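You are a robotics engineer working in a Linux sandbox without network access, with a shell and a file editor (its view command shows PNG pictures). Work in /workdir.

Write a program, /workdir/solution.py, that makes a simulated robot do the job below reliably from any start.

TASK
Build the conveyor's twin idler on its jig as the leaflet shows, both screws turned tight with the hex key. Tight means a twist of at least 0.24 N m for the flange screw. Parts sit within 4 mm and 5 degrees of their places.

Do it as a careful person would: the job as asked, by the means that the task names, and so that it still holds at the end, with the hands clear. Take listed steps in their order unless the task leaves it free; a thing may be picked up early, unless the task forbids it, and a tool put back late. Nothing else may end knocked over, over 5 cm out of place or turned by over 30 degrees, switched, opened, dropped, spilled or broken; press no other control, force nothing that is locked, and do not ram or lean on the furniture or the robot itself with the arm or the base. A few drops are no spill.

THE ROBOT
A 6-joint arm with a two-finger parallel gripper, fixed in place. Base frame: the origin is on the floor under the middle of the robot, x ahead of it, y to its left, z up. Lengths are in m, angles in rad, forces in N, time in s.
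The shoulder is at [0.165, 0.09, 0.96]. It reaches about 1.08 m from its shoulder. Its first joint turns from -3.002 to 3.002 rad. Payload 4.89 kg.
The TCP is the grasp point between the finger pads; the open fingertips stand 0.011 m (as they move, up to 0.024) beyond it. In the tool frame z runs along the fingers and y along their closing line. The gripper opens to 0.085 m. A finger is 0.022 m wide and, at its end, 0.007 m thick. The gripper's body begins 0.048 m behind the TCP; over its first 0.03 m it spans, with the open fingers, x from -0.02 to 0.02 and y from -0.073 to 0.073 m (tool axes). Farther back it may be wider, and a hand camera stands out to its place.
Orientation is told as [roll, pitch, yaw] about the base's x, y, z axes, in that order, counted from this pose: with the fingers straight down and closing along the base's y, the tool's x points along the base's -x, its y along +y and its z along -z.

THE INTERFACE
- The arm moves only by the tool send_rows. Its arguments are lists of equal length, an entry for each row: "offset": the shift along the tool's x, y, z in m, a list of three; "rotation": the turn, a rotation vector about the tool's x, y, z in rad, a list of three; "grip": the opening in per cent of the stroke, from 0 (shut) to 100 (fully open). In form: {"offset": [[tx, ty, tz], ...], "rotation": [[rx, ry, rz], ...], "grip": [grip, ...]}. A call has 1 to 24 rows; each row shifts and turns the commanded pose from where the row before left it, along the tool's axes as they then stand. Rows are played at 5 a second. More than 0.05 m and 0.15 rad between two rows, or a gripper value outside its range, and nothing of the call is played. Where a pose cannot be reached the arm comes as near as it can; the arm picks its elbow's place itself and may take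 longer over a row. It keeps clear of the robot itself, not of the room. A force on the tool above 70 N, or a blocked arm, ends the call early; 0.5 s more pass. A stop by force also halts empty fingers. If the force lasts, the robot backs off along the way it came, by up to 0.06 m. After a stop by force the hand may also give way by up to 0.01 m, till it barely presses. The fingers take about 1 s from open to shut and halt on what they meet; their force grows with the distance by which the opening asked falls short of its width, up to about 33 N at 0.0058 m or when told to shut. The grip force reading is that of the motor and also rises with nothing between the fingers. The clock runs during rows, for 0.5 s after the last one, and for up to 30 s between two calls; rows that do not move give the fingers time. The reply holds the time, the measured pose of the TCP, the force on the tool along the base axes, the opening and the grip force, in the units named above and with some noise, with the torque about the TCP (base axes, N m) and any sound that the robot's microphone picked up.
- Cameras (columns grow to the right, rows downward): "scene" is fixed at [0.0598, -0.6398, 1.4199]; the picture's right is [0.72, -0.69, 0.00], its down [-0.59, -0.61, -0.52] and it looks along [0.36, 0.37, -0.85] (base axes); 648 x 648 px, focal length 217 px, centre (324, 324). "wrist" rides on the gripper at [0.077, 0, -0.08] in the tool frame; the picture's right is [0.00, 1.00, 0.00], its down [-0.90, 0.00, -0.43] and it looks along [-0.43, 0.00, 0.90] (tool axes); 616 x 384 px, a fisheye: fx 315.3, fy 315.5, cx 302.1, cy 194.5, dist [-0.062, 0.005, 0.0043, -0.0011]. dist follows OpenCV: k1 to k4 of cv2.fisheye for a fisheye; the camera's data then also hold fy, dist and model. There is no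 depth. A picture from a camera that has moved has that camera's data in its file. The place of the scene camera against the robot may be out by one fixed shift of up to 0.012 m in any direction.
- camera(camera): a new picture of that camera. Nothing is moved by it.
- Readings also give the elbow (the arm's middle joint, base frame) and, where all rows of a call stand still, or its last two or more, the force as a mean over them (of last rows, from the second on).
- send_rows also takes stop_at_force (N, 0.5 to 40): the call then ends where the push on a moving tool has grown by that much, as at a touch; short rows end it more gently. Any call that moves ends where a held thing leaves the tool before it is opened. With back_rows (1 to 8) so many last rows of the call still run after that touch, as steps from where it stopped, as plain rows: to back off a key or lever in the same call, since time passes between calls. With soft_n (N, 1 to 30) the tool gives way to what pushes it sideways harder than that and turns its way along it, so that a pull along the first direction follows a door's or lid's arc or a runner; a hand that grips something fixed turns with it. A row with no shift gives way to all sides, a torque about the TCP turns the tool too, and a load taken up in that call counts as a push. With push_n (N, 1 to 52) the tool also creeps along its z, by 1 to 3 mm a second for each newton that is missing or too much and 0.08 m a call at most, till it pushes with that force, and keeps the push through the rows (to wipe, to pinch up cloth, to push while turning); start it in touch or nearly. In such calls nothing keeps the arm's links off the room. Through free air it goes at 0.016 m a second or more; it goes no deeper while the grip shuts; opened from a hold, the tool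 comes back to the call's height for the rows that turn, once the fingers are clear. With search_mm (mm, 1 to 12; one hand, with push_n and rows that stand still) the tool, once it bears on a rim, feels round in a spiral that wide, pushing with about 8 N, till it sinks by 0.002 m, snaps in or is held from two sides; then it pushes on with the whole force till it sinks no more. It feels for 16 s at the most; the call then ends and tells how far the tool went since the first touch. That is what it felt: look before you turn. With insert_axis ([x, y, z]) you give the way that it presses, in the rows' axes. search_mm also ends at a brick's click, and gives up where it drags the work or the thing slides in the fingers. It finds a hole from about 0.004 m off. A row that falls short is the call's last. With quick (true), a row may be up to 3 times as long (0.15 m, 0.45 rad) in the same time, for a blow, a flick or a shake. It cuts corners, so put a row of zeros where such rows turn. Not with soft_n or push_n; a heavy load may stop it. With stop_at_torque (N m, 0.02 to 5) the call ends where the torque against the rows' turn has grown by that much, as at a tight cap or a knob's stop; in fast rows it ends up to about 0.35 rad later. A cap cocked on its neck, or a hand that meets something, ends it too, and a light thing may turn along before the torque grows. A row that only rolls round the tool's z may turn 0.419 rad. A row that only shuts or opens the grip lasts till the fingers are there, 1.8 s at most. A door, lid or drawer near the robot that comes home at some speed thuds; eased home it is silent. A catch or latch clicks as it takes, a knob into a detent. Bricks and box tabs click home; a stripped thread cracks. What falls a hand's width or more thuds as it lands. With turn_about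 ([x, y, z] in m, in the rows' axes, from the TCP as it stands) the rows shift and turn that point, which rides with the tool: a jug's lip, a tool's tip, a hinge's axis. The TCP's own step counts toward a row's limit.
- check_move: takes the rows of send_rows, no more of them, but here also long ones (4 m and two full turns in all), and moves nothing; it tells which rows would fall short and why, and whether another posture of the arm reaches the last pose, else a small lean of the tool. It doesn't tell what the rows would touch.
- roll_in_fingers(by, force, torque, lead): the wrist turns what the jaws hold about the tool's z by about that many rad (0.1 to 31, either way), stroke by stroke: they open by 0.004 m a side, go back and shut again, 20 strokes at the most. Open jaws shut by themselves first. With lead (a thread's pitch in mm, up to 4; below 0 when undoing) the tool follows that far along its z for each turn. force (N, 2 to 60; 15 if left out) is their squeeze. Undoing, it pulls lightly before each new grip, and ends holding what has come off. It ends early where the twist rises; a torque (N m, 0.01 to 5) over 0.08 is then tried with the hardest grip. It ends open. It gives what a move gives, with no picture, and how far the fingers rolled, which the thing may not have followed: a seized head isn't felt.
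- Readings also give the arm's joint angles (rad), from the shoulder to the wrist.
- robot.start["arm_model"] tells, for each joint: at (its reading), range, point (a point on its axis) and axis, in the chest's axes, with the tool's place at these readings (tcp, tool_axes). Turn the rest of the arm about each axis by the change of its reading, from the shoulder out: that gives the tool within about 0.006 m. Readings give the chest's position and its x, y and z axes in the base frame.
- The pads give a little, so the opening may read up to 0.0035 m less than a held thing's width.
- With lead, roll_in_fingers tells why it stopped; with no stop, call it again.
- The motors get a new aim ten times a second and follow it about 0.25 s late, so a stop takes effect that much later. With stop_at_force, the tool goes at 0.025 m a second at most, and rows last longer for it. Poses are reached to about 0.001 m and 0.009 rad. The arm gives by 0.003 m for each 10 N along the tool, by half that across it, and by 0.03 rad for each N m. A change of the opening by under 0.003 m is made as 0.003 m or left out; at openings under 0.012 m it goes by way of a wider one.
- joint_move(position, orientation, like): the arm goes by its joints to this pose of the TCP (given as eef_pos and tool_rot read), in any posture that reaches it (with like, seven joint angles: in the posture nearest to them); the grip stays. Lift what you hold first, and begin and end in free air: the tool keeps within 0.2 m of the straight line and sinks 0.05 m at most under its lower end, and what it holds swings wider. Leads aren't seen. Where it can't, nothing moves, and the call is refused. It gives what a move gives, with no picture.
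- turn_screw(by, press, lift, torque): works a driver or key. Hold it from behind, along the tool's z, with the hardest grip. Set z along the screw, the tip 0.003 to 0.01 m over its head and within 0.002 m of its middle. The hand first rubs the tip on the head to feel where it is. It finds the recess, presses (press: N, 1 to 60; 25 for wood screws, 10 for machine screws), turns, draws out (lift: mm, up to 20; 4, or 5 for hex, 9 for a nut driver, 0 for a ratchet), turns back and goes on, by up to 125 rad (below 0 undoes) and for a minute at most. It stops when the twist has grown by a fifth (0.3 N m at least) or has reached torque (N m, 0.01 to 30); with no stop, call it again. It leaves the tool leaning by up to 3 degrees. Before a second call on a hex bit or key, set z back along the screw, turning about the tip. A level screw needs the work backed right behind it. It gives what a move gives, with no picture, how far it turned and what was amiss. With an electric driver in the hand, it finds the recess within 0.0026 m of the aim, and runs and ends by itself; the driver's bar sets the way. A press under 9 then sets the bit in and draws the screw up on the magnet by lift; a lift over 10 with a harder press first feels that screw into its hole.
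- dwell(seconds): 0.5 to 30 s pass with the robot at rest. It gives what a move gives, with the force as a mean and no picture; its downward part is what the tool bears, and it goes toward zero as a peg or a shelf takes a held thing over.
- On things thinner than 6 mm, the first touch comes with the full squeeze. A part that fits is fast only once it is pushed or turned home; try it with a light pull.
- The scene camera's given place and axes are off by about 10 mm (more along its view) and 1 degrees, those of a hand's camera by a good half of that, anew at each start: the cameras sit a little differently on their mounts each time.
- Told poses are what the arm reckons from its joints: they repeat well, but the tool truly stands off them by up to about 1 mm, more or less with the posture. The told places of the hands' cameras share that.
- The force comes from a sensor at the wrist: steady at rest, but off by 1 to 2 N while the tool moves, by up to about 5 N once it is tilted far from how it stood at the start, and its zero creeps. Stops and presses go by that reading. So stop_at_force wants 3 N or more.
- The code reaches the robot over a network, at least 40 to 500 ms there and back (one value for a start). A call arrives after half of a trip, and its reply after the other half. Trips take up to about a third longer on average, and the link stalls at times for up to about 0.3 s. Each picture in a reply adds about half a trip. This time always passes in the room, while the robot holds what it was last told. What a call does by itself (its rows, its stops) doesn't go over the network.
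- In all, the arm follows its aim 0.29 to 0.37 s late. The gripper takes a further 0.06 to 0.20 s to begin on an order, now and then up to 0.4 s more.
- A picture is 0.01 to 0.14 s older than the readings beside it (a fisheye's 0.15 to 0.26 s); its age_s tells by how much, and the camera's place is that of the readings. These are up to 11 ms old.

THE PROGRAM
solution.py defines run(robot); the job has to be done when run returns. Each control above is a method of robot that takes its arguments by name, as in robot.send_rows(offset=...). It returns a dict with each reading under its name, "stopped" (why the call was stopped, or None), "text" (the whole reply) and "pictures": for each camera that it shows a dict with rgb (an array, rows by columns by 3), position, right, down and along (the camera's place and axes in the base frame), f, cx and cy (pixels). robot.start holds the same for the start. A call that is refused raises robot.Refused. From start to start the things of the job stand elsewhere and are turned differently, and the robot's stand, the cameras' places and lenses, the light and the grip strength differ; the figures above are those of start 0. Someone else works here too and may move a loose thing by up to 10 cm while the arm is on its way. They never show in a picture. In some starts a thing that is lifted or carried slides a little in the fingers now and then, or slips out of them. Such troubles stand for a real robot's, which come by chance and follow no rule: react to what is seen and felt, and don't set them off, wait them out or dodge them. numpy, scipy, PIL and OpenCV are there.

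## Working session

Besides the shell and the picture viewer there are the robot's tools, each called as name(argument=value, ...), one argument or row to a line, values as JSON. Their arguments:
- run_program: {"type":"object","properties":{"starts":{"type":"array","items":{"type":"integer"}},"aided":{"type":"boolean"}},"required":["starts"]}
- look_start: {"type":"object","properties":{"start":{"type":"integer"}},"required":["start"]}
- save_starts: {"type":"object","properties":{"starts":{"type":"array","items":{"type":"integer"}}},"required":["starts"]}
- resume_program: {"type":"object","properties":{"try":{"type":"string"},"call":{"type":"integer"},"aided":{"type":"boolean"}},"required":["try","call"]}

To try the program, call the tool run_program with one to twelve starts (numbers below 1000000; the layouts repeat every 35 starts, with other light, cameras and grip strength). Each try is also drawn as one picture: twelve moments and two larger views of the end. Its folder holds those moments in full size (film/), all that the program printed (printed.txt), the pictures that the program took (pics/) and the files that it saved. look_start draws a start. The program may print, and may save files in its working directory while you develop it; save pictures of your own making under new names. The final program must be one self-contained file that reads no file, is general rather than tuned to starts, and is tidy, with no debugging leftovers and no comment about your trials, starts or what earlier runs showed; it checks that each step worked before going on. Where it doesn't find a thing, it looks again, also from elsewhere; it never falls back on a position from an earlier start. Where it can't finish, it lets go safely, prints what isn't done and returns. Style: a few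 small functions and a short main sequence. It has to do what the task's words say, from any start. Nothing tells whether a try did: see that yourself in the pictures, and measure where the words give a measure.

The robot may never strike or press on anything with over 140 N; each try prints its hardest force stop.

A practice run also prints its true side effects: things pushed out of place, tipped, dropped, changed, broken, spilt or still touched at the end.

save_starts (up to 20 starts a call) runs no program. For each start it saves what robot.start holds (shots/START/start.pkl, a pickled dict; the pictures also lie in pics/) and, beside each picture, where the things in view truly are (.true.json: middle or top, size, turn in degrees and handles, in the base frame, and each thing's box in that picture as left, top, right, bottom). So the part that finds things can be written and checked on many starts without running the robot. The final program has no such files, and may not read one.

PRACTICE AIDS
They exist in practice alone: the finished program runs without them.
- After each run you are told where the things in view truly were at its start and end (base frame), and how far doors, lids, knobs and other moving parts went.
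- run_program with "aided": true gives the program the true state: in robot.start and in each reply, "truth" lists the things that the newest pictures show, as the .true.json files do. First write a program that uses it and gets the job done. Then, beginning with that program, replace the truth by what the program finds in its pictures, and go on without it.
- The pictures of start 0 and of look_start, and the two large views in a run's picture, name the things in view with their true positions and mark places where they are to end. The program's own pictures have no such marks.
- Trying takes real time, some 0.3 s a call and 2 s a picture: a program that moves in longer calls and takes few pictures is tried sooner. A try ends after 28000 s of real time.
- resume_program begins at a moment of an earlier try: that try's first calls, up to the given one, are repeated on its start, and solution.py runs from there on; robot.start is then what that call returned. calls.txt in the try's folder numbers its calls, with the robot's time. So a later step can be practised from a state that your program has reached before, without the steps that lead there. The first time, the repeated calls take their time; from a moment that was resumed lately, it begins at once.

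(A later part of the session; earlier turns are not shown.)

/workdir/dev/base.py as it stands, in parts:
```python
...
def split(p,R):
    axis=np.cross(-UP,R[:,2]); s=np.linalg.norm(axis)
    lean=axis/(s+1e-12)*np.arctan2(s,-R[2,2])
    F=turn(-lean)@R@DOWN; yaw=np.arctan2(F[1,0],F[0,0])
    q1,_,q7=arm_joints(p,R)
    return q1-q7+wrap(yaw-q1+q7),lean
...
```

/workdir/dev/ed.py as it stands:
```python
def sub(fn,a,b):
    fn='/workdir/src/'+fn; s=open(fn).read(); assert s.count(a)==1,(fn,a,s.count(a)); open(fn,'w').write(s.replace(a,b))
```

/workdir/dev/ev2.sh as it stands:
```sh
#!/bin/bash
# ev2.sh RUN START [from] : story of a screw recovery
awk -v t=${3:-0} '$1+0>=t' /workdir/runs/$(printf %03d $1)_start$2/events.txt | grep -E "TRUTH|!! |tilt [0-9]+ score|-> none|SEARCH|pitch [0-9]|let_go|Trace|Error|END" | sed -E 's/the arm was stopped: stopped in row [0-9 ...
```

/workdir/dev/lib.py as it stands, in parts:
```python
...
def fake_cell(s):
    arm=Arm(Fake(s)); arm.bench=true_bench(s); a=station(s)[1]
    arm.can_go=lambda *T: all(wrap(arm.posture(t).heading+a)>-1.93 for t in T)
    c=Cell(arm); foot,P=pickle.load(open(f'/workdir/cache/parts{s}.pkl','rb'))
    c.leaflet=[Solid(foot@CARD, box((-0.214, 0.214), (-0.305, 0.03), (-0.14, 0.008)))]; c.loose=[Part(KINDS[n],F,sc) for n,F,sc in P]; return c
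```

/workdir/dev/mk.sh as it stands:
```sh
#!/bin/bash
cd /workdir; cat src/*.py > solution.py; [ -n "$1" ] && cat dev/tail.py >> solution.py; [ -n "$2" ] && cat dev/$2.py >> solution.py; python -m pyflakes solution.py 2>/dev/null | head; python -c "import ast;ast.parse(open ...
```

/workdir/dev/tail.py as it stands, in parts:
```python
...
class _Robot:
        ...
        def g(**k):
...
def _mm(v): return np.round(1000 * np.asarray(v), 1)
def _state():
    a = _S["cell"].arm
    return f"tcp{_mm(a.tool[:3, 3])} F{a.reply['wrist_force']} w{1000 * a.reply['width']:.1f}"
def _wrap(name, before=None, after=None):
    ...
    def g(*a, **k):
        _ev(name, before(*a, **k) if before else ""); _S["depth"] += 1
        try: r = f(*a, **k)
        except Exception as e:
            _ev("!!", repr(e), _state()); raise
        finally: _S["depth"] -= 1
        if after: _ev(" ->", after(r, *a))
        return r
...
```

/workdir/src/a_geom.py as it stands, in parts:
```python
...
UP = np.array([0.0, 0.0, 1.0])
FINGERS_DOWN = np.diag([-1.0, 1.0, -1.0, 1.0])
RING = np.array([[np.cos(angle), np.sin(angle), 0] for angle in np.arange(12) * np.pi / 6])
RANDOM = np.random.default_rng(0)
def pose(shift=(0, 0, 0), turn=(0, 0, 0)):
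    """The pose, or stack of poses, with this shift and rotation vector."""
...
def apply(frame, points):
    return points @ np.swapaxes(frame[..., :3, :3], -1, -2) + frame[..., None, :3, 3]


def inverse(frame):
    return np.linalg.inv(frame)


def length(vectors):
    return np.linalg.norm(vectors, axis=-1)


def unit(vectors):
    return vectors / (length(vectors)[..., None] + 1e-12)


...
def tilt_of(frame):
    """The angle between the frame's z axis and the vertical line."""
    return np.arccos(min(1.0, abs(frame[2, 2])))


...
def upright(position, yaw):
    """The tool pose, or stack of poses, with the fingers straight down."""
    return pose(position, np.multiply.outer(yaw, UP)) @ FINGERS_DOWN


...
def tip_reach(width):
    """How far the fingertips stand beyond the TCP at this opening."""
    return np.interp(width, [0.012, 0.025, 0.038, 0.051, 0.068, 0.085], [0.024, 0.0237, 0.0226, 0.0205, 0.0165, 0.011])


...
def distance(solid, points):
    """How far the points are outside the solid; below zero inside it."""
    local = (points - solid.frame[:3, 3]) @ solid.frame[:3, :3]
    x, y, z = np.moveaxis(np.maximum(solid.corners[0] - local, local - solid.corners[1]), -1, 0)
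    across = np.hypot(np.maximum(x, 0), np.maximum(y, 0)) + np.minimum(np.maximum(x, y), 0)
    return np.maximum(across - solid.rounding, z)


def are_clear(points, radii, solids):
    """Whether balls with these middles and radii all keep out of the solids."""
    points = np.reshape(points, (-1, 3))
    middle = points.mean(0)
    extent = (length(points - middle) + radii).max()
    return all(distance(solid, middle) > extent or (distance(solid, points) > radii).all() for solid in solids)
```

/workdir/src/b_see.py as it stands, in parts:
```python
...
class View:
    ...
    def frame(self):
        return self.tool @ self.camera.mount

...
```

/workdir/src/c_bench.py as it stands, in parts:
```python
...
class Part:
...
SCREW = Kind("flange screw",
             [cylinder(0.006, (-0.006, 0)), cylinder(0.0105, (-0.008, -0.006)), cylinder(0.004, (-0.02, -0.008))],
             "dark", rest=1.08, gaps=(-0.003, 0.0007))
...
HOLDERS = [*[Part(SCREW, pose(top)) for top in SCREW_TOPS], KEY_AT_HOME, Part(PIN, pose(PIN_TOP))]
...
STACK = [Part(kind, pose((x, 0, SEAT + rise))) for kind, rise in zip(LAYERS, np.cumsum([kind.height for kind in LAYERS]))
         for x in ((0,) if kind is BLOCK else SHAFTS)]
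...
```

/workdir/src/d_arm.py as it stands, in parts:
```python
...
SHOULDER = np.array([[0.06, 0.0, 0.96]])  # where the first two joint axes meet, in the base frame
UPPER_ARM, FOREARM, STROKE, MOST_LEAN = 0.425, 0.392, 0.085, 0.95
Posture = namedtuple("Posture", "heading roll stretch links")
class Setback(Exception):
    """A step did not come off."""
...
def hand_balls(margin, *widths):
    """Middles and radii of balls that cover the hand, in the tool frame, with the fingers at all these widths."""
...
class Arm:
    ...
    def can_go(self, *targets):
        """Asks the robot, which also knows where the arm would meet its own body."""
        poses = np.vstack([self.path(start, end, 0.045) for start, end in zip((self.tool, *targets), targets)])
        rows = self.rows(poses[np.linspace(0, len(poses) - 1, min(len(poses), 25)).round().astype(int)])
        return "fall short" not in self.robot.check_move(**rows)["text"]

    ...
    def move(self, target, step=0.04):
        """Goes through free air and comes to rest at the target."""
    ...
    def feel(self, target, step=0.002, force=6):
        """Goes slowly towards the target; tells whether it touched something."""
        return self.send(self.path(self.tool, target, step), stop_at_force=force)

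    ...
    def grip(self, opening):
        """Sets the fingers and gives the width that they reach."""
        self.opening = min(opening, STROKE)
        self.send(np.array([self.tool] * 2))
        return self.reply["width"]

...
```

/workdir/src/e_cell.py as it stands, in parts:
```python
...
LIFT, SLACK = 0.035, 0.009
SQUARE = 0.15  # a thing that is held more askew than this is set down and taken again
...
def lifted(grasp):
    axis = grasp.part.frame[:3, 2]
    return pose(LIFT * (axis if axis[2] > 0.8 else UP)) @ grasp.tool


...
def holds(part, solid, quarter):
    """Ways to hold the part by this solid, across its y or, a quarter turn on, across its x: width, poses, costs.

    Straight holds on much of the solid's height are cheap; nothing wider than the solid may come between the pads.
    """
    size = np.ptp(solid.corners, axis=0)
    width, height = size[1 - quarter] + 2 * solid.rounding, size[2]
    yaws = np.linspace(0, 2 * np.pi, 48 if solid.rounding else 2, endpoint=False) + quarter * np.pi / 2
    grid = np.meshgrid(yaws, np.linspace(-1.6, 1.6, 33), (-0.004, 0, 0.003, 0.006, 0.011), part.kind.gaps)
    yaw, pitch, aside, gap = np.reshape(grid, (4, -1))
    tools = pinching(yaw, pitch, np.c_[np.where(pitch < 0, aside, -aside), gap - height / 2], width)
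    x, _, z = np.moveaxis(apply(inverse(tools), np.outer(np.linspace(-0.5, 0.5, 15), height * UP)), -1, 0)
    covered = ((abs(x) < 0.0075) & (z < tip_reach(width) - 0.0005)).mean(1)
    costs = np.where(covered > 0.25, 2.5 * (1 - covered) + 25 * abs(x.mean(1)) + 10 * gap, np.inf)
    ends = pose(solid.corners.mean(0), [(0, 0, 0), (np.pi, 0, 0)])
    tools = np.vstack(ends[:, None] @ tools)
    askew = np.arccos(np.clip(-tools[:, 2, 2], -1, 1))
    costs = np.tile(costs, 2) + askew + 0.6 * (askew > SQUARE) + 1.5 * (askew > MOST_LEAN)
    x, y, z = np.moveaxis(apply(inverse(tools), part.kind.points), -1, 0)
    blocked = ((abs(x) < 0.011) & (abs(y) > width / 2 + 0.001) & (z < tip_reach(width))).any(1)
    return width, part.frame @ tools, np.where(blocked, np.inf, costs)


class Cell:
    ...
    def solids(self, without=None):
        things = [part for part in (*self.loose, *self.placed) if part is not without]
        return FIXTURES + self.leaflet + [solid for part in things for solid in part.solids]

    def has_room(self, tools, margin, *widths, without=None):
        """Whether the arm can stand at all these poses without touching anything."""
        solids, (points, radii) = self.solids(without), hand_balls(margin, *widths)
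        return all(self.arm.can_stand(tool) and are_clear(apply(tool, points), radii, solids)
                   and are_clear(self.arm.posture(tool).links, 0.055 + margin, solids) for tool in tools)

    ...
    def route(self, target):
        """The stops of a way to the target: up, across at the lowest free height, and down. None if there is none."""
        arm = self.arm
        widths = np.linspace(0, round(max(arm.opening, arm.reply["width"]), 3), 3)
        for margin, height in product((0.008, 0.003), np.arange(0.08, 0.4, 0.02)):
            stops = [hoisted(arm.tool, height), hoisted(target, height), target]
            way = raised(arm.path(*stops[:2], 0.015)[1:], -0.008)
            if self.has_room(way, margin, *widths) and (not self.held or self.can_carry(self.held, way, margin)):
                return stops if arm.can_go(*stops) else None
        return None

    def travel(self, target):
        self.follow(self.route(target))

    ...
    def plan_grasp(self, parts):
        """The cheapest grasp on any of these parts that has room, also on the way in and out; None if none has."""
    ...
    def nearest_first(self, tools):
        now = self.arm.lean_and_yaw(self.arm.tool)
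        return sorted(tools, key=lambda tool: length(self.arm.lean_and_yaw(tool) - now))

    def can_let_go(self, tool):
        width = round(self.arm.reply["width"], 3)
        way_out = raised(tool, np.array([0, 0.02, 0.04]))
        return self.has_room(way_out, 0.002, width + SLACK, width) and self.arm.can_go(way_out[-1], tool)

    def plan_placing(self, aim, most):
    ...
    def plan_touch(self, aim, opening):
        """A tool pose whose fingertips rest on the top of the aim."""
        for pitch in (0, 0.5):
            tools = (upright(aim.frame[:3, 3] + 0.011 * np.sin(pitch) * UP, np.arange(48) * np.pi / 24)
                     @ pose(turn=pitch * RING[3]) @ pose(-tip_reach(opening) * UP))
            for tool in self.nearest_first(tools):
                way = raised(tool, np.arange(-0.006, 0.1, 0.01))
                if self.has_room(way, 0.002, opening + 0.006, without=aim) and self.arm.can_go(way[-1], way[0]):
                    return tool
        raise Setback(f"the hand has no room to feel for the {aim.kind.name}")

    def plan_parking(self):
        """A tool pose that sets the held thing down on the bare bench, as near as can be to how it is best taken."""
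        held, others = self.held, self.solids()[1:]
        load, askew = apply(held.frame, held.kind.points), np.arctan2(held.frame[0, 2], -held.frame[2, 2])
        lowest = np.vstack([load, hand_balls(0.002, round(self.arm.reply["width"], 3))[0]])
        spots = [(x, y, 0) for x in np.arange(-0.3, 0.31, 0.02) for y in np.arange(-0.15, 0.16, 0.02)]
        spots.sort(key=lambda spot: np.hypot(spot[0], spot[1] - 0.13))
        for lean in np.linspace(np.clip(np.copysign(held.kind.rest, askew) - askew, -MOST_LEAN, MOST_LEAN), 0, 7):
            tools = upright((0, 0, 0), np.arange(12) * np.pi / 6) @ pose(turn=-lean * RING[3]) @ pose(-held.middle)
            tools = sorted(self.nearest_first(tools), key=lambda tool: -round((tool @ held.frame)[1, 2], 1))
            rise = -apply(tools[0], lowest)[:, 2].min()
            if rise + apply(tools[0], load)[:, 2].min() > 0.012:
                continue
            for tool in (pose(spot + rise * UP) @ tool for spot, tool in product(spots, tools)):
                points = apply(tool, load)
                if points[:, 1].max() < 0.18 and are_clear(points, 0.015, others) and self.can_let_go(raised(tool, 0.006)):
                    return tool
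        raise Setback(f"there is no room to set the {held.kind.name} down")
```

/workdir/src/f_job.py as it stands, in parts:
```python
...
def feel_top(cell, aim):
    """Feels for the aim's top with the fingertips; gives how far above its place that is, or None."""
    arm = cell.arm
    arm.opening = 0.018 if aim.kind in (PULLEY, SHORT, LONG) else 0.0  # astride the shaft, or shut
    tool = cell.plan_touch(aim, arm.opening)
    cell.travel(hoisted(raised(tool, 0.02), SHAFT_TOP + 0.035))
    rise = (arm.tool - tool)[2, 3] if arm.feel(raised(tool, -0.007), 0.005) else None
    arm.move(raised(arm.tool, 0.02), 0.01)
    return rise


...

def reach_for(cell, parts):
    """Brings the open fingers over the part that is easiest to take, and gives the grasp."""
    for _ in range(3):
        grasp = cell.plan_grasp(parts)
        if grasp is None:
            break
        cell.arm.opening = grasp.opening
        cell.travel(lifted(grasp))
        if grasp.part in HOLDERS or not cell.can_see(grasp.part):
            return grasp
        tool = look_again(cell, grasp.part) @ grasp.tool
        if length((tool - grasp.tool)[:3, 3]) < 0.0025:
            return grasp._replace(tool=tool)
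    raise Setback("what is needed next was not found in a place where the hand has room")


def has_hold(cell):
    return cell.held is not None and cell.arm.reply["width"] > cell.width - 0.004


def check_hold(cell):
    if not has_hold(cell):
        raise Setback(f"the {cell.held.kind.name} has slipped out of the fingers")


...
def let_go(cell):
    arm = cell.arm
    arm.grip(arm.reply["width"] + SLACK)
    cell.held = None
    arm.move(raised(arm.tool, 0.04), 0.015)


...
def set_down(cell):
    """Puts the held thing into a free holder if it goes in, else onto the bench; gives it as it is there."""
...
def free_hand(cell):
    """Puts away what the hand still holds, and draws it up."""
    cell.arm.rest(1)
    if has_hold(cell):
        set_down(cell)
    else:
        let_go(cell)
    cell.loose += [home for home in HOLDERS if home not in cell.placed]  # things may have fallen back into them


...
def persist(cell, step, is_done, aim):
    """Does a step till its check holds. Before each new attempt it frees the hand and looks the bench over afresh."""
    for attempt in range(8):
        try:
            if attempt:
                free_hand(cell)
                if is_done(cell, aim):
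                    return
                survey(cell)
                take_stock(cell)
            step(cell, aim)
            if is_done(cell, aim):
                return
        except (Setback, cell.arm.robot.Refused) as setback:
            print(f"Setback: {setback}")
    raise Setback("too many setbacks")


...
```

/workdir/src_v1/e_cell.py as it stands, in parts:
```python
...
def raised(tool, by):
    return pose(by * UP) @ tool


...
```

View /workdir/pics/look.png

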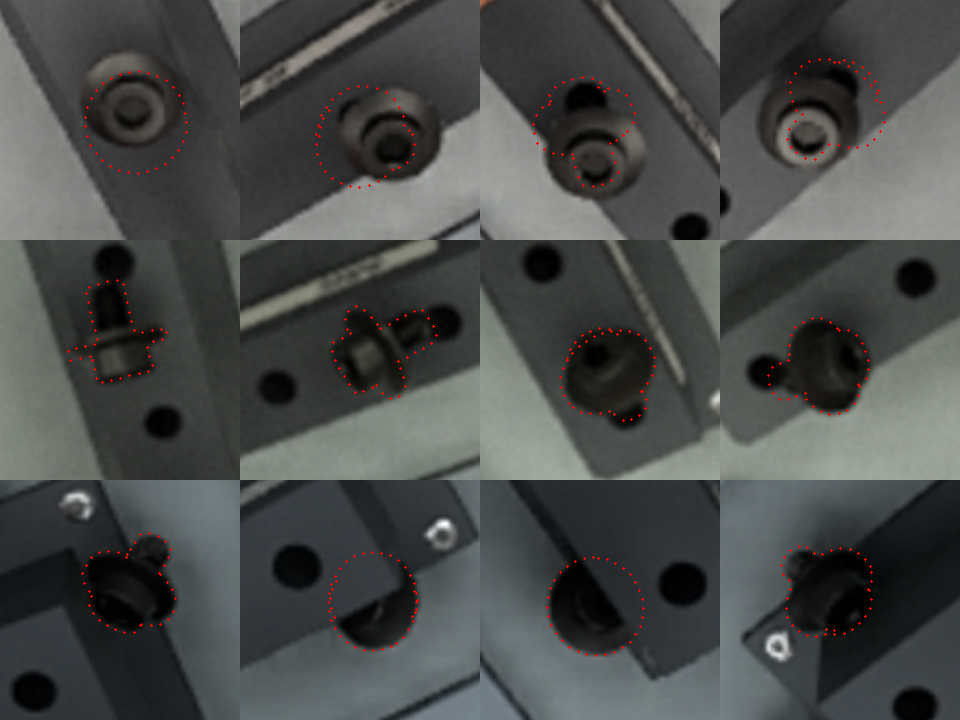

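```bash
cd /workdir/dev && python3 - <<'E'
from ed import sub
sub('e_cell.py','''    costs = np.tile(costs, 2) + askew + 0.6 * (askew > SQUARE) + 1.5 * (askew > MOST_LEAN)
''','''    costs = np.tile(costs, 2) + askew + 0.6 * (askew > SQUARE) + 1.5 * (askew > MOST_LEAN)
    costs += 3 * np.maximum(0, askew - part.kind.rest - MOST_LEAN + 0.2) * (part.kind.rest > 0) + 3 * (height < 0.003)
''')
sub('e_cell.py','''    Straight holds on much of the solid's height are cheap; nothing wider than the solid may come between the pads.
''','''    Straight holds on much of the solid's height are cheap. Holds on a thin rim, on which the part swivels, are dear,
    as are those from which it cannot be laid down well. Nothing wider than the solid may come between the pads.
''')
sub('e_cell.py','''    def can_let_go(self, tool):
        width = round(self.arm.reply["width"], 3)
        way_out = raised(tool, np.array([0, 0.02, 0.04]))
        return self.has_room(way_out, 0.002, width + SLACK, width) and self.arm.can_go(way_out[-1], tool)
''','''    def letting_go(self):
        """The width of the fingers, and the opening at which they clear all of what they hold."""
        width = round(self.arm.reply["width"], 3)
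        widest = np.ptp(apply(self.held.frame, self.held.kind.points)[:, 1]) if self.held else 0
        return width, round(max(width, widest - 0.002), 3) + SLACK

    def can_let_go(self, tool):
        way_out = raised(tool, np.array([0, 0.02, 0.04]))
        return self.has_room(way_out, 0.002, *self.letting_go()) and self.arm.can_go(way_out[-1], tool)
''')
sub('e_cell.py','''        """A tool pose whose fingertips rest on the top of the aim."""''','''        """A tool pose whose fingertips rest on the top of the aim; None if something is in the way."""''')
sub('e_cell.py','''        raise Setback(f"the hand has no room to feel for the {aim.kind.name}")
''','''        return None
''')
s=open('/workdir/src/e_cell.py').read(); i=s.index('    def plan_parking')
s=s[:i]+'''    def plan_parking(self):
        """A tool pose that sets the held thing down on the bare bench, gently and much as it is best taken."""
        held, others = self.held, self.solids()[1:]
        load, askew = apply(held.frame, held.kind.points), np.arctan2(held.frame[0, 2], -held.frame[2, 2])
        best = np.copysign(held.kind.rest, askew) - askew
        leans = np.clip(best + np.linspace(-0.6, 0.6, 13), -MOST_LEAN, MOST_LEAN)
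        tools = FINGERS_DOWN @ pose(turn=-np.outer(leans, RING[3])) @ pose(-held.middle)
        tools = raised(tools, -apply(tools, np.vstack([load, hand_balls(0, *self.letting_go())[0]]))[..., 2].min(1))
        falls = apply(tools, load)[..., 2].min(1)
        spots = [(x, y, 0) for x in np.arange(-0.3, 0.31, 0.02) for y in np.arange(-0.15, 0.16, 0.02)]
        spots.sort(key=lambda spot: np.hypot(spot[0], spot[1] - 0.13))
        for leaning in tools[np.argsort(falls + 0.015 * abs(leans - best))]:
            turned = self.nearest_first(pose(turn=np.outer(np.arange(12) * np.pi / 6, UP)) @ leaning)
            turned.sort(key=lambda tool: -round((tool @ held.frame)[1, 2], 1))
            for tool in (pose(spot) @ tool for spot, tool in product(spots, turned)):
                points = apply(tool, load)
                if points[:, 1].max() < 0.18 and are_clear(points, 0.015, others) and self.can_let_go(raised(tool, 0.006)):
                    return tool
        raise Setback(f"there is no room to set the {held.kind.name} down")

    def plan_shove(self, part):
        """Where shut fingertips start and end to push the part out into the open; None if they cannot get at it."""
        points, others = apply(part.frame, part.kind.points), self.solids(part)
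        middle, column = points.mean(0), np.outer(np.linspace(0.02, 0.12, 6), UP)

        def cramp(push):
            spot = (middle + push) * (1 - UP)
            return length(push) / 10 - min(0.04, *[distance(solid, spot + column).min() for solid in others[1:]])

        for push in sorted((far * way for far, way in product((0.03, 0.06, 0.09), RING)), key=cramp):
            track, way = np.linspace(middle, middle + push, 12), unit(push)
            if not (abs(track[-1, :2]) < (0.33, 0.14)).all() or not are_clear(track, 0.002, others):
                continue
            behind = middle + (((points - middle) @ way).min() - 0.016) * way
            for lean, rise, quarter in product((0 * UP, *0.5 * RING[::2]), (-0.004, 0.001, 0.006), range(4)):
                start = (pose(behind + rise * UP, lean)
                         @ upright(tip_reach(0) * UP, np.arctan2(way[1], way[0]) + quarter * np.pi / 2))
                stroke = pose(np.linspace(0 * UP, push + 0.006 * way, 10)) @ start
                way_in = raised(start, np.arange(0, 0.13, 0.02))
                if (self.has_room(way_in, 0.002, 0.0) and self.has_room(stroke, 0.002, 0.0, without=part)
                        and self.has_room(raised(stroke[-1], np.arange(0, 0.13, 0.02)), 0.002, 0.0, without=part)
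                        and self.arm.can_go(way_in[-1], start, stroke[-1])):
                    return start, stroke[-1]
        return None
'''
open('/workdir/src/e_cell.py','w').write(s)
sub('f_job.py','''    tool = cell.plan_touch(aim, arm.opening)
''','''    if (tool := cell.plan_touch(aim, arm.opening)) is None:
        return None
''')
sub('f_job.py','''def reach_for(cell, parts):''','''def shove(cell, part):
    """Pushes a thing that the fingers cannot get round gently out into the open."""
    arm, stroke = cell.arm, cell.plan_shove(part)
    if stroke:
        arm.opening = 0.0
        cell.travel(raised(stroke[0], 0.03))
        if not arm.feel(stroke[0], 0.004):
            arm.feel(stroke[1], 0.004)
        arm.move(raised(arm.tool, 0.03), 0.01)


def reach_for(cell, parts):''')
sub('f_job.py','''        if grasp is None:
            break
''','''        if grasp is None:
            for part in [part for part in parts if part not in HOLDERS][:1]:
                shove(cell, part)
            break
''')
sub('f_job.py','''def has_hold(cell):
    return cell.held is not None and cell.arm.reply["width"] > cell.width - 0.004


def check_hold(cell):
    if not has_hold(cell):
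''','''def check_hold(cell):
    if cell.arm.reply["width"] < cell.width - 0.004:
''')
sub('f_job.py','''    arm.grip(arm.reply["width"] + SLACK)
''','''    arm.grip(cell.letting_go()[1])
''')
sub('f_job.py','''    if has_hold(cell):
        set_down(cell)''','''    cell.width = cell.arm.reply["width"]
    if cell.held and cell.width > 0.0045:
        set_down(cell)''')
sub('f_job.py','for attempt in range(8):','for attempt in range(10):')
sub('d_arm.py','''    if (tool''' if False else '''STROKE, MOST_LEAN = 0.425''','''STROKE, MOST_LEAN = 0.425''')
E
cat >> tail.py <<'E'
_wrap("shove", lambda c, p: f"{p.kind.name} {_mm(p.middle)} pitch 0", lambda r, c, p: "shoved, pitch 0 " + _state())
E
cat > t_y.py <<'E'
from lib import *
np.set_printoptions(suppress=True,linewidth=200)
c=fake_cell(24); arm=c.arm; c.loose=[]
def at(tool,w):
    T=arm.bench@tool; arm.reply=dict(arm.reply,eef_pos=T[:3,3],tool_rot=Rotation.from_matrix((T@FINGERS_DOWN)[:3,:3]).as_euler('xyz'),width=w)
def screw(x,y,tilt,yaw,base=0):
    F=pose((x,y,0),yaw*UP)@pose(turn=np.radians(tilt)*RING[0]); return Part(SCREW,raised(F,base-apply(F,SCREW.points)[:,2].min()))
deg=lambda F:round(np.degrees(np.arccos(np.clip(F[2,2],-1,1))))
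for x,y,tilt,yaw,b in [(0,.12,0,0,0),(0,.12,60,0,0),(0,.12,60,3,0),(0,.12,125,0,0),(0,.12,125,3,0),(0,.12,125,1.5,0),(0,.12,180,0,0),(-.231,.083,62,1.5,0),(-.231,.083,62,0,0),(-.137,.1,40,0.5,0),(-.17,.097,125,1.5,0.006),(-.153,.123,60,1.5,.036),(-.16,.12,180,0,.036)]:
    p=screw(x,y,tilt,yaw,b); c.loose=[p]; c.held=None; c.placed={*HOLDERS[2:],*STACK}; t0=time.time(); g=c.plan_grasp([p]); s=f'{x} {y} {tilt} {yaw}: '
    if g is None:
        r=c.plan_shove(p); print(s,'no grasp; shove',r and (np.round(1000*r[0][:3,3]),np.round(1000*r[1][:3,3]),round(tilt_of(r[0]),2)),f'{time.time()-t0:.0f}s'); continue
    c.held=Part(SCREW,inverse(g.tool)@p.frame); c.loose=[]; at(lifted(g),g.width-0.001); t=c.plan_parking(); F=t@c.held.frame
    print(s,'w',round(1000*g.width),'pitch',180-deg(c.held.frame),'lean',round(tilt_of(g.tool),2),'park tilt',deg(F),'fall',round(1000*apply(F,SCREW.points)[:,2].min(),1),f'{time.time()-t0:.0f}s')
E
OMP_NUM_THREADS=1 python3 t_y.py
```

```text
0 0.12 0 0:  w 12 pitch 0 lean 0.0 park tilt 54 fall -0.0 0s
0 0.12 60 0:  w 12 pitch 46 lean 0.25 park tilt 62 fall 0.0 1s
0 0.12 60 3:  w 12 pitch 6 lean 0.95 park tilt 60 fall 0.0 0s
0 0.12 125 0:  w 8 pitch 100 lean 0.44 park tilt 73 fall 0.0 1s
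0 0.12 125 3:  w 8 pitch 100 lean 0.44 park tilt 73 fall 0.0 1s
0 0.12 125 1.5:  w 8 pitch 100 lean 0.44 park tilt 73 fall -0.0 1s
0 0.12 180 0:  w 8 pitch 128 lean 0.9 park tilt 91 fall 0.1 0s
-0.231 0.083 62 1.5:  no grasp; shove (array([-216.,   59.,   36.]), array([-299.,  107.,   36.]), np.float64(0.5)) 1s
-0.231 0.083 62 0:  no grasp; shove None 5s
-0.137 0.1 40 0.5:  no grasp; shove None 6s
-0.17 0.097 125 1.5:  no grasp; shove (array([-151.,   86.,   33.]), array([-187.,   86.,   33.]), np.float64(0.5)) 6s
-0.153 0.123 60 1.5:  w 12 pitch 6 lean 0.95 park tilt 60 fall -0.0 0s
-0.16 0.12 180 0:  w 8 pitch 128 lean 0.9 park tilt 91 fall 0.3 0s
```

```bash
cd /workdir/dev && python3 - <<'E'
from ed import sub
sub('e_cell.py','falls + 0.015 * abs(leans - best)','falls + 0.08 * (leans - best) ** 2')
s=open('/workdir/src/e_cell.py').read(); i=s.index('            track, way = np.linspace(middle')
s=s[:i]+'''            if not (abs(middle + push) < (0.33, 0.14, 1)).all() or not are_clear(np.linspace(middle, middle + push), 0.002, others):
                continue
            facing = pose(middle, np.arctan2(push[1], push[0]) * UP)
            for _ in range(400):
                behind = RANDOM.uniform((-0.045, -0.007, -0.005), (-0.02, 0.007, 0.005))
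                start = (facing @ pose(behind, RANDOM.uniform(-0.5, 0.5, 3) * (1 - UP))
                         @ upright(tip_reach(0) * UP, RANDOM.integers(4) * np.pi / 2))
                stroke = pose(np.linspace(0 * UP, push + unit(push) * (-behind[0] - 0.015), 12)) @ start
                way_in, way_out = (raised(tool, np.arange(0, 0.13, 0.015)) for tool in stroke[[0, -1]])
                if (self.has_room(way_in, 0.002, 0.0) and self.has_room([*stroke, *way_out], 0.002, 0.0, without=part)
                        and self.arm.can_go(way_in[-1], start, stroke[-1])):
                    return start, stroke[-1]
        return None
'''
open('/workdir/src/e_cell.py','w').write(s)
sub('e_cell.py','''        points, others = apply(part.frame, part.kind.points), self.solids(part)
        middle, column = points.mean(0), np.outer(np.linspace(0.02, 0.12, 6), UP)
''','''        middle, others = apply(part.frame, part.kind.points).mean(0), self.solids(part)
        column = np.outer(np.linspace(0.02, 0.12, 6), UP)
''')
E
OMP_NUM_THREADS=1 python3 t_y.py | sed 's/array//g; s/np.float64//'; ./mk.sh dev screws
```

```text
0 0.12 0 0:  w 12 pitch 0 lean 0.0 park tilt 54 fall -0.0 0s
0 0.12 60 0:  w 12 pitch 46 lean 0.25 park tilt 62 fall 0.0 1s
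0 0.12 60 3:  w 12 pitch 6 lean 0.95 park tilt 60 fall 0.0 0s
0 0.12 125 0:  w 8 pitch 100 lean 0.44 park tilt 68 fall 2.3 1s
0 0.12 125 3:  w 8 pitch 100 lean 0.44 park tilt 68 fall 2.3 1s
0 0.12 125 1.5:  w 8 pitch 100 lean 0.44 park tilt 68 fall 2.3 1s
0 0.12 180 0:  w 8 pitch 128 lean 0.9 park tilt 74 fall 5.2 0s
-0.231 0.083 62 1.5:  no grasp; shove (([-227.,   60.,   35.]), ([-283.,   92.,   35.]), (0.49)) 4s
-0.231 0.083 62 0:  no grasp; shove None 23s
-0.137 0.1 40 0.5:  no grasp; shove (([-118.,   88.,   37.]), ([-155.,   88.,   37.]), (0.45)) 18s
-0.17 0.097 125 1.5:  no grasp; shove (([-199.,   83.,   33.]), ([-153.,   83.,   33.]), (0.57)) 8s
-0.153 0.123 60 1.5:  w 12 pitch 6 lean 0.95 park tilt 60 fall -0.0 0s
-0.16 0.12 180 0:  w 8 pitch 128 lean 0.9 park tilt 74 fall 5.5 0s
1437 solution.py
```

```bash
cd /workdir/dev && cat > t_z.py <<'E'
exec(open('t_y.py').read().split('for x,y,tilt')[0])
p=screw(-.231,.083,62,0); c.loose=[p]; c.held=None; c.placed={*HOLDERS[2:],*STACK}
middle=apply(p.frame,p.kind.points).mean(0); print(middle)
for push in (np.array([0.06,0,0]),np.array([-0.06,0,0])):
  N=Counter(); facing = pose(middle, np.arctan2(push[1], push[0]) * UP); print(are_clear(np.linspace(middle, middle + push), 0.002, c.solids(p)))
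  for _ in range(1000):
    behind = RANDOM.uniform((-0.045, -0.007, -0.005), (-0.02, 0.007, 0.005))
    start = (facing @ pose(behind, RANDOM.uniform(-0.5, 0.5, 3) * (1 - UP)) @ upright(tip_reach(0) * UP, RANDOM.integers(4) * np.pi / 2))
    stroke = pose(np.linspace(0 * UP, push + unit(push) * (-behind[0] - 0.015), 12)) @ start
    way_in, way_out = (raised(tool, np.arange(0, 0.13, 0.015)) for tool in stroke[[0, -1]])
    N['start' if not c.has_room([start],0.002,0.0) else 'in' if not c.has_room(way_in,0.002,0.0) else 'stroke' if not c.has_room(stroke,0.002,0.0,without=p) else 'out' if not c.has_room(way_out,0.002,0.0,without=p) else 'ok']+=1
  print(N)
E
OMP_NUM_THREADS=1 python3 t_z.py
```

```text
[-0.231       0.09082039  0.00886855]
True
Counter({'start': 842, 'stroke': 127, 'in': 29, 'out': 2})
True
Counter({'start': 918, 'stroke': 52, 'in': 28, 'out': 2})
```

```bash
cd /workdir/dev && python3 - <<'E'
from ed import sub
sub('e_cell.py','RANDOM.uniform(-0.5, 0.5, 3)','RANDOM.uniform(-0.7, 0.7, 3)')
sub('e_cell.py','(-0.02, 0.007, 0.005))','(-0.02, 0.007, 0.007))')
E
OMP_NUM_THREADS=1 python3 t_y.py | grep shove | sed 's/array//g; s/np.float64//'; (OMP_NUM_THREADS=1 timeout 500 python3 t_dry.py 0 > /tmp/d0.txt 2>&1 & OMP_NUM_THREADS=1 timeout 500 python3 t_dry.py 1 > /tmp/d1.txt 2>&1; wait; cat /tmp/d0.txt /tmp/d1.txt | sed -E 's/ guard pin short 0.002//; s/ [0-9]+s$//; s/ (p0|clear|keyz -0.0061)//g' | tr '\n' ';'); ./mk.sh dev screws
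```

```text
-0.231 0.083 62 1.5:  no grasp; shove (([-201.,   69.,   31.]), ([-317.,   69.,   31.]), (0.51)) 2s
-0.231 0.083 62 0:  no grasp; shove (([-186.,   77.,   31.]), ([-303.,   77.,   31.]), (0.53)) 4s
-0.137 0.1 40 0.5:  no grasp; shove (([-170.,   89.,   30.]), ([-125.,   89.,   30.]), (0.43)) 6s
-0.17 0.097 125 1.5:  no grasp; shove (([-195.,   89.,   43.]), ([-155.,   89.,   43.]), (0.47)) 8s
0;2;4;6;8;10;12;14;16;18;20;22;24;26;28;30;32;34;1;3;5;7;9;11;13;15;17;19;21;23;25;27;29;31;33;1437 solution.py
```

run_program(
  starts=[23,24,25,26,27],
  aided=true,
)

```text
start 23: the program ran to its end; ended at 1706 s after 1088 calls; force stops 0; side effects: none; picture: runs/026_start23/film.png
truly, at the start (base frame, m): bearing block middle [0.103, -0.653, 0.74], turned 155.0 degrees; belt pulley middle [0.622, -0.478, 0.726], turned -154.0 degrees; belt pulley middle [0.237, -0.614, 0.732], turned 28.0 degrees; short spacer middle [0.243, -0.755, 0.724], turned -18.0 degrees; short spacer middle [0.644, -0.675, 0.724], turned -142.0 degrees; belt pulley middle [0.516, -0.481, 0.726], turned -170.0 degrees; belt pulley middle [0.63, -0.58, 0.726], turned -138.0 degrees; long spacer middle [0.47, -0.794, 0.73], turned 36.0 degrees; long spacer middle [0.327, -0.498, 0.73], turned 159.0 degrees; belt pulley middle [0.379, -0.765, 0.726], turned 96.0 degrees; belt pulley middle [0.262, -0.527, 0.726], turned 21.0 degrees; bearing block middle [0.449, -0.606, 0.736], turned 144.0 degrees; guard pin middle [0.44, -0.503, 0.774], turned -180.0 degrees; flange screw middle [0.185, -0.518, 0.754], turned -180.0 degrees; flange screw middle [0.145, -0.518, 0.754], turned -180.0 degrees; t-handle hex key middle [0.095, -0.518, 0.776], turned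 -90.0 degrees
truly, at the end (base frame, m): bearing block middle [0.103, -0.653, 0.74], turned 155.0 degrees; belt pulley middle [0.622, -0.478, 0.726], turned -154.0 degrees; belt pulley middle [0.237, -0.614, 0.732], turned 28.0 degrees; short spacer middle [0.243, -0.755, 0.724], turned -18.0 degrees; short spacer middle [0.644, -0.675, 0.724], turned -142.0 degrees; belt pulley middle [0.516, -0.481, 0.726], turned -170.0 degrees; belt pulley middle [0.63, -0.58, 0.726], turned -138.0 degrees; long spacer middle [0.47, -0.794, 0.73], turned 36.0 degrees; long spacer middle [0.389, -0.493, 0.73], turned 159.0 degrees; belt pulley middle [0.379, -0.765, 0.726], turned 96.0 degrees; belt pulley middle [0.262, -0.527, 0.726], turned 21.0 degrees; bearing block middle [0.449, -0.606, 0.736], turned 144.0 degrees; guard pin middle [0.44, -0.503, 0.774], turned -180.0 degrees; flange screw middle [0.361, -0.638, 0.841], turned -177.0 degrees; flange screw middle [0.146, -0.518, 0.754], turned -116.0 degrees; t-handle hex key middle [0.093, -0.516, 0.777], turned -152.0 degrees
Setback: the flange screw has slipped out of the fingers
Setback: the fingers did not get hold of the flange screw
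Setback: the flange screw has slipped out of the fingers
Setback: the flange screw cannot be held squarely
Setback: the fingers did not get hold of the flange screw
Setback: the flange screw has slipped out of the fingers
Setback: the fingers did not get hold of the flange screw
Setback: the fingers did not get hold of the flange screw
Setback: the fingers did not get hold of the flange screw
Setback: the fingers did not get hold of the flange screw
Setback: the fingers did not get hold of the flange screw

start 24: the program ran to its end; ended at 2152 s after 1211 calls; force stops 1, the hardest at 70 N; side effects: none; picture: runs/026_start24/film.png
truly, at the start (base frame, m): bearing block middle [0.478, -0.509, 0.73], turned -151.0 degrees; belt pulley middle [0.701, -0.184, 0.726], turned -102.0 degrees; belt pulley middle [0.587, -0.263, 0.729], turned 45.0 degrees; short spacer middle [0.628, -0.191, 0.724], turned 79.0 degrees; short spacer middle [1.083, -0.179, 0.724], turned -66.0 degrees; belt pulley middle [0.82, -0.012, 0.726], turned 98.0 degrees; belt pulley middle [0.662, -0.118, 0.726], turned 137.0 degrees; long spacer middle [0.758, -0.205, 0.73], turned 150.0 degrees; long spacer middle [1.009, -0.09, 0.73], turned -80.0 degrees; belt pulley middle [0.932, -0.316, 0.726], turned 109.0 degrees; belt pulley middle [0.668, -0.287, 0.726], turned 64.0 degrees; bearing block middle [0.768, -0.394, 0.73], turned 48.0 degrees; guard pin middle [0.737, -0.115, 0.774], turned -135.0 degrees; flange screw middle [0.568, -0.306, 0.754], turned -135.0 degrees; flange screw middle [0.54, -0.334, 0.754], turned -135.0 degrees
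truly, at the end (base frame, m): bearing block middle [0.478, -0.509, 0.73], turned -151.0 degrees; belt pulley middle [0.701, -0.184, 0.726], turned -102.0 degrees; belt pulley middle [0.587, -0.263, 0.729], turned 45.0 degrees; short spacer middle [0.628, -0.191, 0.724], turned 79.0 degrees; short spacer middle [1.083, -0.179, 0.724], turned -66.0 degrees; belt pulley middle [0.82, -0.012, 0.726], turned 98.0 degrees; belt pulley middle [0.662, -0.118, 0.726], turned 137.0 degrees; long spacer middle [0.758, -0.205, 0.73], turned 150.0 degrees; long spacer middle [1.009, -0.09, 0.73], turned -80.0 degrees; belt pulley middle [0.932, -0.316, 0.726], turned 109.0 degrees; belt pulley middle [0.668, -0.287, 0.726], turned 64.0 degrees; guard pin middle [0.737, -0.115, 0.774], turned -135.0 degrees; leaflet middle [1.021, -0.454, 0.853], turned -140.0 degrees
Setback: the flange screw has slipped out of the fingers
Setback: the hand has met something
Setback: the arm was stopped: stopped in row 6: the force on the tool passed its limit at 70 N (the readings are from after the stop); the commanded pose is now the measured one
Setback: the arm was stopped: stopped in row 5: the held thing left the tool; the commanded pose is now the measured one
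Setback: what is needed next was not found in a place where the hand has room
Setback: what is needed next was not found in a place where the hand has room
Setback: what is needed next was not found in a place where the hand has room
Setback: what is needed next was not found in a place where the hand has room
Setback: what is needed next was not found in a place where the hand has room
Setback: what is needed next was not found in a place where the hand has room

start 25: the program ran to its end; ended at 1924 s after 1189 calls; force stops 0; side effects: ir screw1 is still touched; picture: runs/026_start25/film.png
truly, at the start (base frame, m): bearing block middle [0.108, -0.605, 0.731], turned -65.0 degrees; belt pulley middle [0.493, -0.612, 0.726], turned -151.0 degrees; belt pulley middle [0.731, -0.681, 0.726], turned 35.0 degrees; short spacer middle [0.739, -0.608, 0.724], turned -178.0 degrees; short spacer middle [0.62, -0.523, 0.724], turned -156.0 degrees; belt pulley middle [0.689, -0.545, 0.726], turned 142.0 degrees; belt pulley middle [0.438, -0.545, 0.726], turned -87.0 degrees; long spacer middle [0.38, -0.784, 0.73], turned -66.0 degrees; long spacer middle [0.594, -0.673, 0.736], turned -66.0 degrees; belt pulley middle [0.58, -0.832, 0.726], turned 118.0 degrees; belt pulley middle [0.341, -0.52, 0.726], turned -134.0 degrees; bearing block middle [0.259, -0.767, 0.737], turned 98.0 degrees; guard pin middle [0.54, -0.553, 0.774], turned -180.0 degrees; flange screw middle [0.285, -0.568, 0.754], turned -180.0 degrees; flange screw middle [0.245, -0.568, 0.754], turned -180.0 degrees
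truly, at the end (base frame, m): bearing block middle [0.108, -0.605, 0.731], turned -65.0 degrees; belt pulley middle [0.493, -0.612, 0.726], turned -151.0 degrees; belt pulley middle [0.438, -0.545, 0.726], turned -87.0 degrees; long spacer middle [0.38, -0.784, 0.73], turned -66.0 degrees; long spacer middle [0.594, -0.673, 0.736], turned -66.0 degrees; belt pulley middle [0.58, -0.832, 0.726], turned 118.0 degrees; belt pulley middle [0.341, -0.52, 0.726], turned -134.0 degrees; bearing block middle [0.259, -0.767, 0.737], turned 98.0 degrees; flange screw middle [0.461, -0.688, 0.841], turned -179.0 degrees; t-handle hex key middle [0.195, -0.568, 0.776], turned -90.0 degrees; leaflet middle [0.466, -0.982, 0.853], turned 178.0 degrees
Setback: the flange screw has slipped out of the fingers
Setback: the fingers did not get hold of the flange screw
Setback: the fingers did not get hold of the flange screw
Setback: the fingers did not get hold of the flange screw
Setback: the fingers did not get hold of the flange screw
Setback: the fingers did not get hold of the flange screw
Setback: the fingers did not get hold of the flange screw
Setback: the fingers did not get hold of the flange screw
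Setback: the fingers did not get hold of the flange screw
Setback: the fingers did not get hold of the flange screw

start 26: the program ran to its end; ended at 2540 s after 1344 calls; force stops 0; side effects: none; picture: runs/026_start26/film.png
truly, at the start (base frame, m): bearing block middle [0.128, -0.619, 0.734], turned 90.0 degrees; belt pulley middle [0.631, -0.688, 0.732], turned 165.0 degrees; belt pulley middle [0.341, -0.683, 0.73], turned 169.0 degrees; short spacer middle [0.481, -0.767, 0.724], turned 26.0 degrees; short spacer middle [0.736, -0.747, 0.724], turned 23.0 degrees; belt pulley middle [0.727, -0.67, 0.726], turned 132.0 degrees; belt pulley middle [0.568, -0.597, 0.732], turned -125.0 degrees; long spacer middle [0.476, -0.678, 0.736], turned -27.0 degrees; long spacer middle [0.254, -0.771, 0.73], turned 136.0 degrees; belt pulley middle [0.645, -0.479, 0.726], turned -20.0 degrees; belt pulley middle [0.391, -0.481, 0.726], turned 136.0 degrees; bearing block middle [0.18, -0.752, 0.73], turned 90.0 degrees; guard pin middle [0.54, -0.503, 0.774], turned -180.0 degrees; flange screw middle [0.285, -0.518, 0.754], turned -180.0 degrees; flange screw middle [0.245, -0.518, 0.754], turned -180.0 degrees; t-handle hex key middle [0.195, -0.518, 0.776], turned -90.0 degrees
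truly, at the end (base frame, m): 
Setback: the flange screw has slipped out of the fingers
Setback: the fingers did not get hold of the flange screw
Setback: what is needed next was not found in a place where the hand has room
Setback: the flange screw is not where it was
Setback: what is needed next was not found in a place where the hand has room
Setback: the flange screw is not where it was
Setback: what is needed next was not found in a place where the hand has room
Setback: what is needed next was not found in a place where the hand has room
Setback: what is needed next was not found in a place where the hand has room
Setback: the fingers did not get hold of the flange screw

start 27: the program ran to its end; ended at 2327 s after 1450 calls; force stops 0; side effects: none; picture: runs/026_start27/film.png
truly, at the start (base frame, m): bearing block middle [0.355, -0.735, 0.73], turned 87.0 degrees; belt pulley middle [0.664, -0.484, 0.726], turned -27.0 degrees; belt pulley middle [0.23, -0.563, 0.73], turned -76.0 degrees; short spacer middle [0.441, -0.766, 0.724], turned 70.0 degrees; short spacer middle [0.694, -0.612, 0.724], turned 103.0 degrees; belt pulley middle [0.615, -0.729, 0.732], turned -165.0 degrees; belt pulley middle [0.509, -0.752, 0.73], turned 135.0 degrees; long spacer middle [0.556, -0.51, 0.73], turned -64.0 degrees; long spacer middle [0.585, -0.6, 0.736], turned 21.0 degrees; belt pulley middle [0.387, -0.501, 0.726], turned 62.0 degrees; belt pulley middle [0.267, -0.73, 0.726], turned 105.0 degrees; bearing block middle [0.067, -0.585, 0.731], turned 83.0 degrees; guard pin middle [0.49, -0.503, 0.774], turned -180.0 degrees; flange screw middle [0.235, -0.518, 0.754], turned -180.0 degrees; flange screw middle [0.195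, -0.518, 0.754], turned -180.0 degrees; t-handle hex key middle [0.145, -0.518, 0.776], turned -90.0 degrees
truly, at the end (base frame, m): bearing block middle [0.355, -0.735, 0.73], turned 87.0 degrees; belt pulley middle [0.664, -0.484, 0.726], turned -27.0 degrees; belt pulley middle [0.23, -0.563, 0.73], turned -75.0 degrees; short spacer middle [0.441, -0.766, 0.724], turned 70.0 degrees; short spacer middle [0.694, -0.612, 0.724], turned 103.0 degrees; belt pulley middle [0.615, -0.729, 0.732], turned -165.0 degrees; belt pulley middle [0.509, -0.752, 0.73], turned 135.0 degrees; long spacer middle [0.556, -0.51, 0.73], turned -64.0 degrees; long spacer middle [0.585, -0.6, 0.736], turned 21.0 degrees; belt pulley middle [0.387, -0.501, 0.726], turned 62.0 degrees; belt pulley middle [0.267, -0.73, 0.726], turned 105.0 degrees; guard pin middle [0.49, -0.503, 0.774], turned 180.0 degrees; flange screw middle [0.411, -0.638, 0.841], turned -163.0 degrees; flange screw middle [0.207, -0.549, 0.73], turned 122.0 degrees; leaflet middle [0.395, -0.95, 0.853], turned -168.0 degrees
Setback: the flange screw has slipped out of the fingers
Setback: the fingers did not get hold of the flange screw
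Setback: what is needed next was not found in a place where the hand has room
Setback: the fingers did not get hold of the flange screw
Setback: the fingers did not get hold of the flange screw
Setback: what is needed next was not found in a place where the hand has room
Setback: the fingers did not get hold of the flange screw
Setback: what is needed next was not found in a place where the hand has room
Setback: what is needed next was not found in a place where the hand has room
Setback: the fingers did not get hold of the flange screw
```

```bash
cd /workdir
cat > dev/ev3.sh <<'E'
#!/bin/bash
/workdir/dev/ev2.sh $1 $2 ${3:-140} | grep -v "let_go tcp\|w0.0\|-> none" | sed -E 's/^ *([0-9]+)\.[0-9] #([0-9]+)/\1#\2/; s/slack [0-9]+ //; s/tilt /t/; s/score /s/; s/pitch /p/; s/-> //; s/([0-9])\.[0-9]([] ])/\1\2/g; s/([0-9])\.([] ])/\1\2/g; s/\[ /[/g; s/\(\[3[56], -?0, 12[0-9]\], [0-9]\), //' | awk '{k=$0; sub(/^[0-9]+#[0-9]+ */,"",k); if(k!=p) print; p=k}'
E
chmod +x dev/ev3.sh; for s in 24 25; do echo == $s; dev/ev3.sh 26 $s | head -24; done
```

```text
== 24
151#91 S at [-180 120 41] t0 p0 w 12
165#101 TRUTH []
352#204 [-198 82 5] t127 s0.46
367#210 !! ('the hand has met something') tcp[-179 79 78] w15.2
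540#312 [-197 82 6] t125 s0.66
555#318 !! ('the arm was stopped: stopped in row 6: the force on the tool passed its limit at 70 N (t
723#420 [-198 82 6] t126 s0.66
739#427 S at [-197 81 6] t126 p123 w 8
980#564 !! ('NOGRASP
1199#681 [-309 32 15] t168 s0.40
1219#697 !! ('NOGRASP
2149#1208 END ('too many setbacks')
2149#1208 END
== 25
140#95 S at [-180 120 41] t0 p0 w 12
154#105 TRUTH []
351#223 [-116 20 8] t171 s0.57
377#239 [-302 47 16] t178 s0.41
377#239 [-116 20 8] t171 s0.57
389#246 S at [-115 22 8] t171 p117 w 8
407#255 let_go S at [-18 111 18] tcp[-47 94 23] w6.1
431#274 [-11 116 2] t168 s0.60
439#279 S at [-9 116 2] t168 p117 w 8
456#288 let_go S at [-16 110 19 ] tcp[-46 93 23] w6.5
480#307 [-18 114 6] t125 s0.76
487#312 S at [-18 115 6] t125 p100 w 8
651#415 [-17 114 6 ] t126 s0.76
657#420 S at [-17 115 6 ] t126 p100 w 8
829#523 [-17 114 6] t125 s0.75
835#528 S at [-17 114 6] t125 p100 w 8
1002#631 [-17 115 6] t126 s0.75
1009#636 S at [-17 116 6] t126 p100 w 8
1185#740 [-17 116 5] t125 s0.75
1192#745 S at [-17 117 5] t125 p100 w 8
1366#851 [-16 117 5] t126 s0.75
1373#856 S at [-16 117 5] t126 p100 w 8
1540#957 [-16 118 5] t126 s0.75
1548#962 S at [-15 119 5] t126 p100 w 8
```

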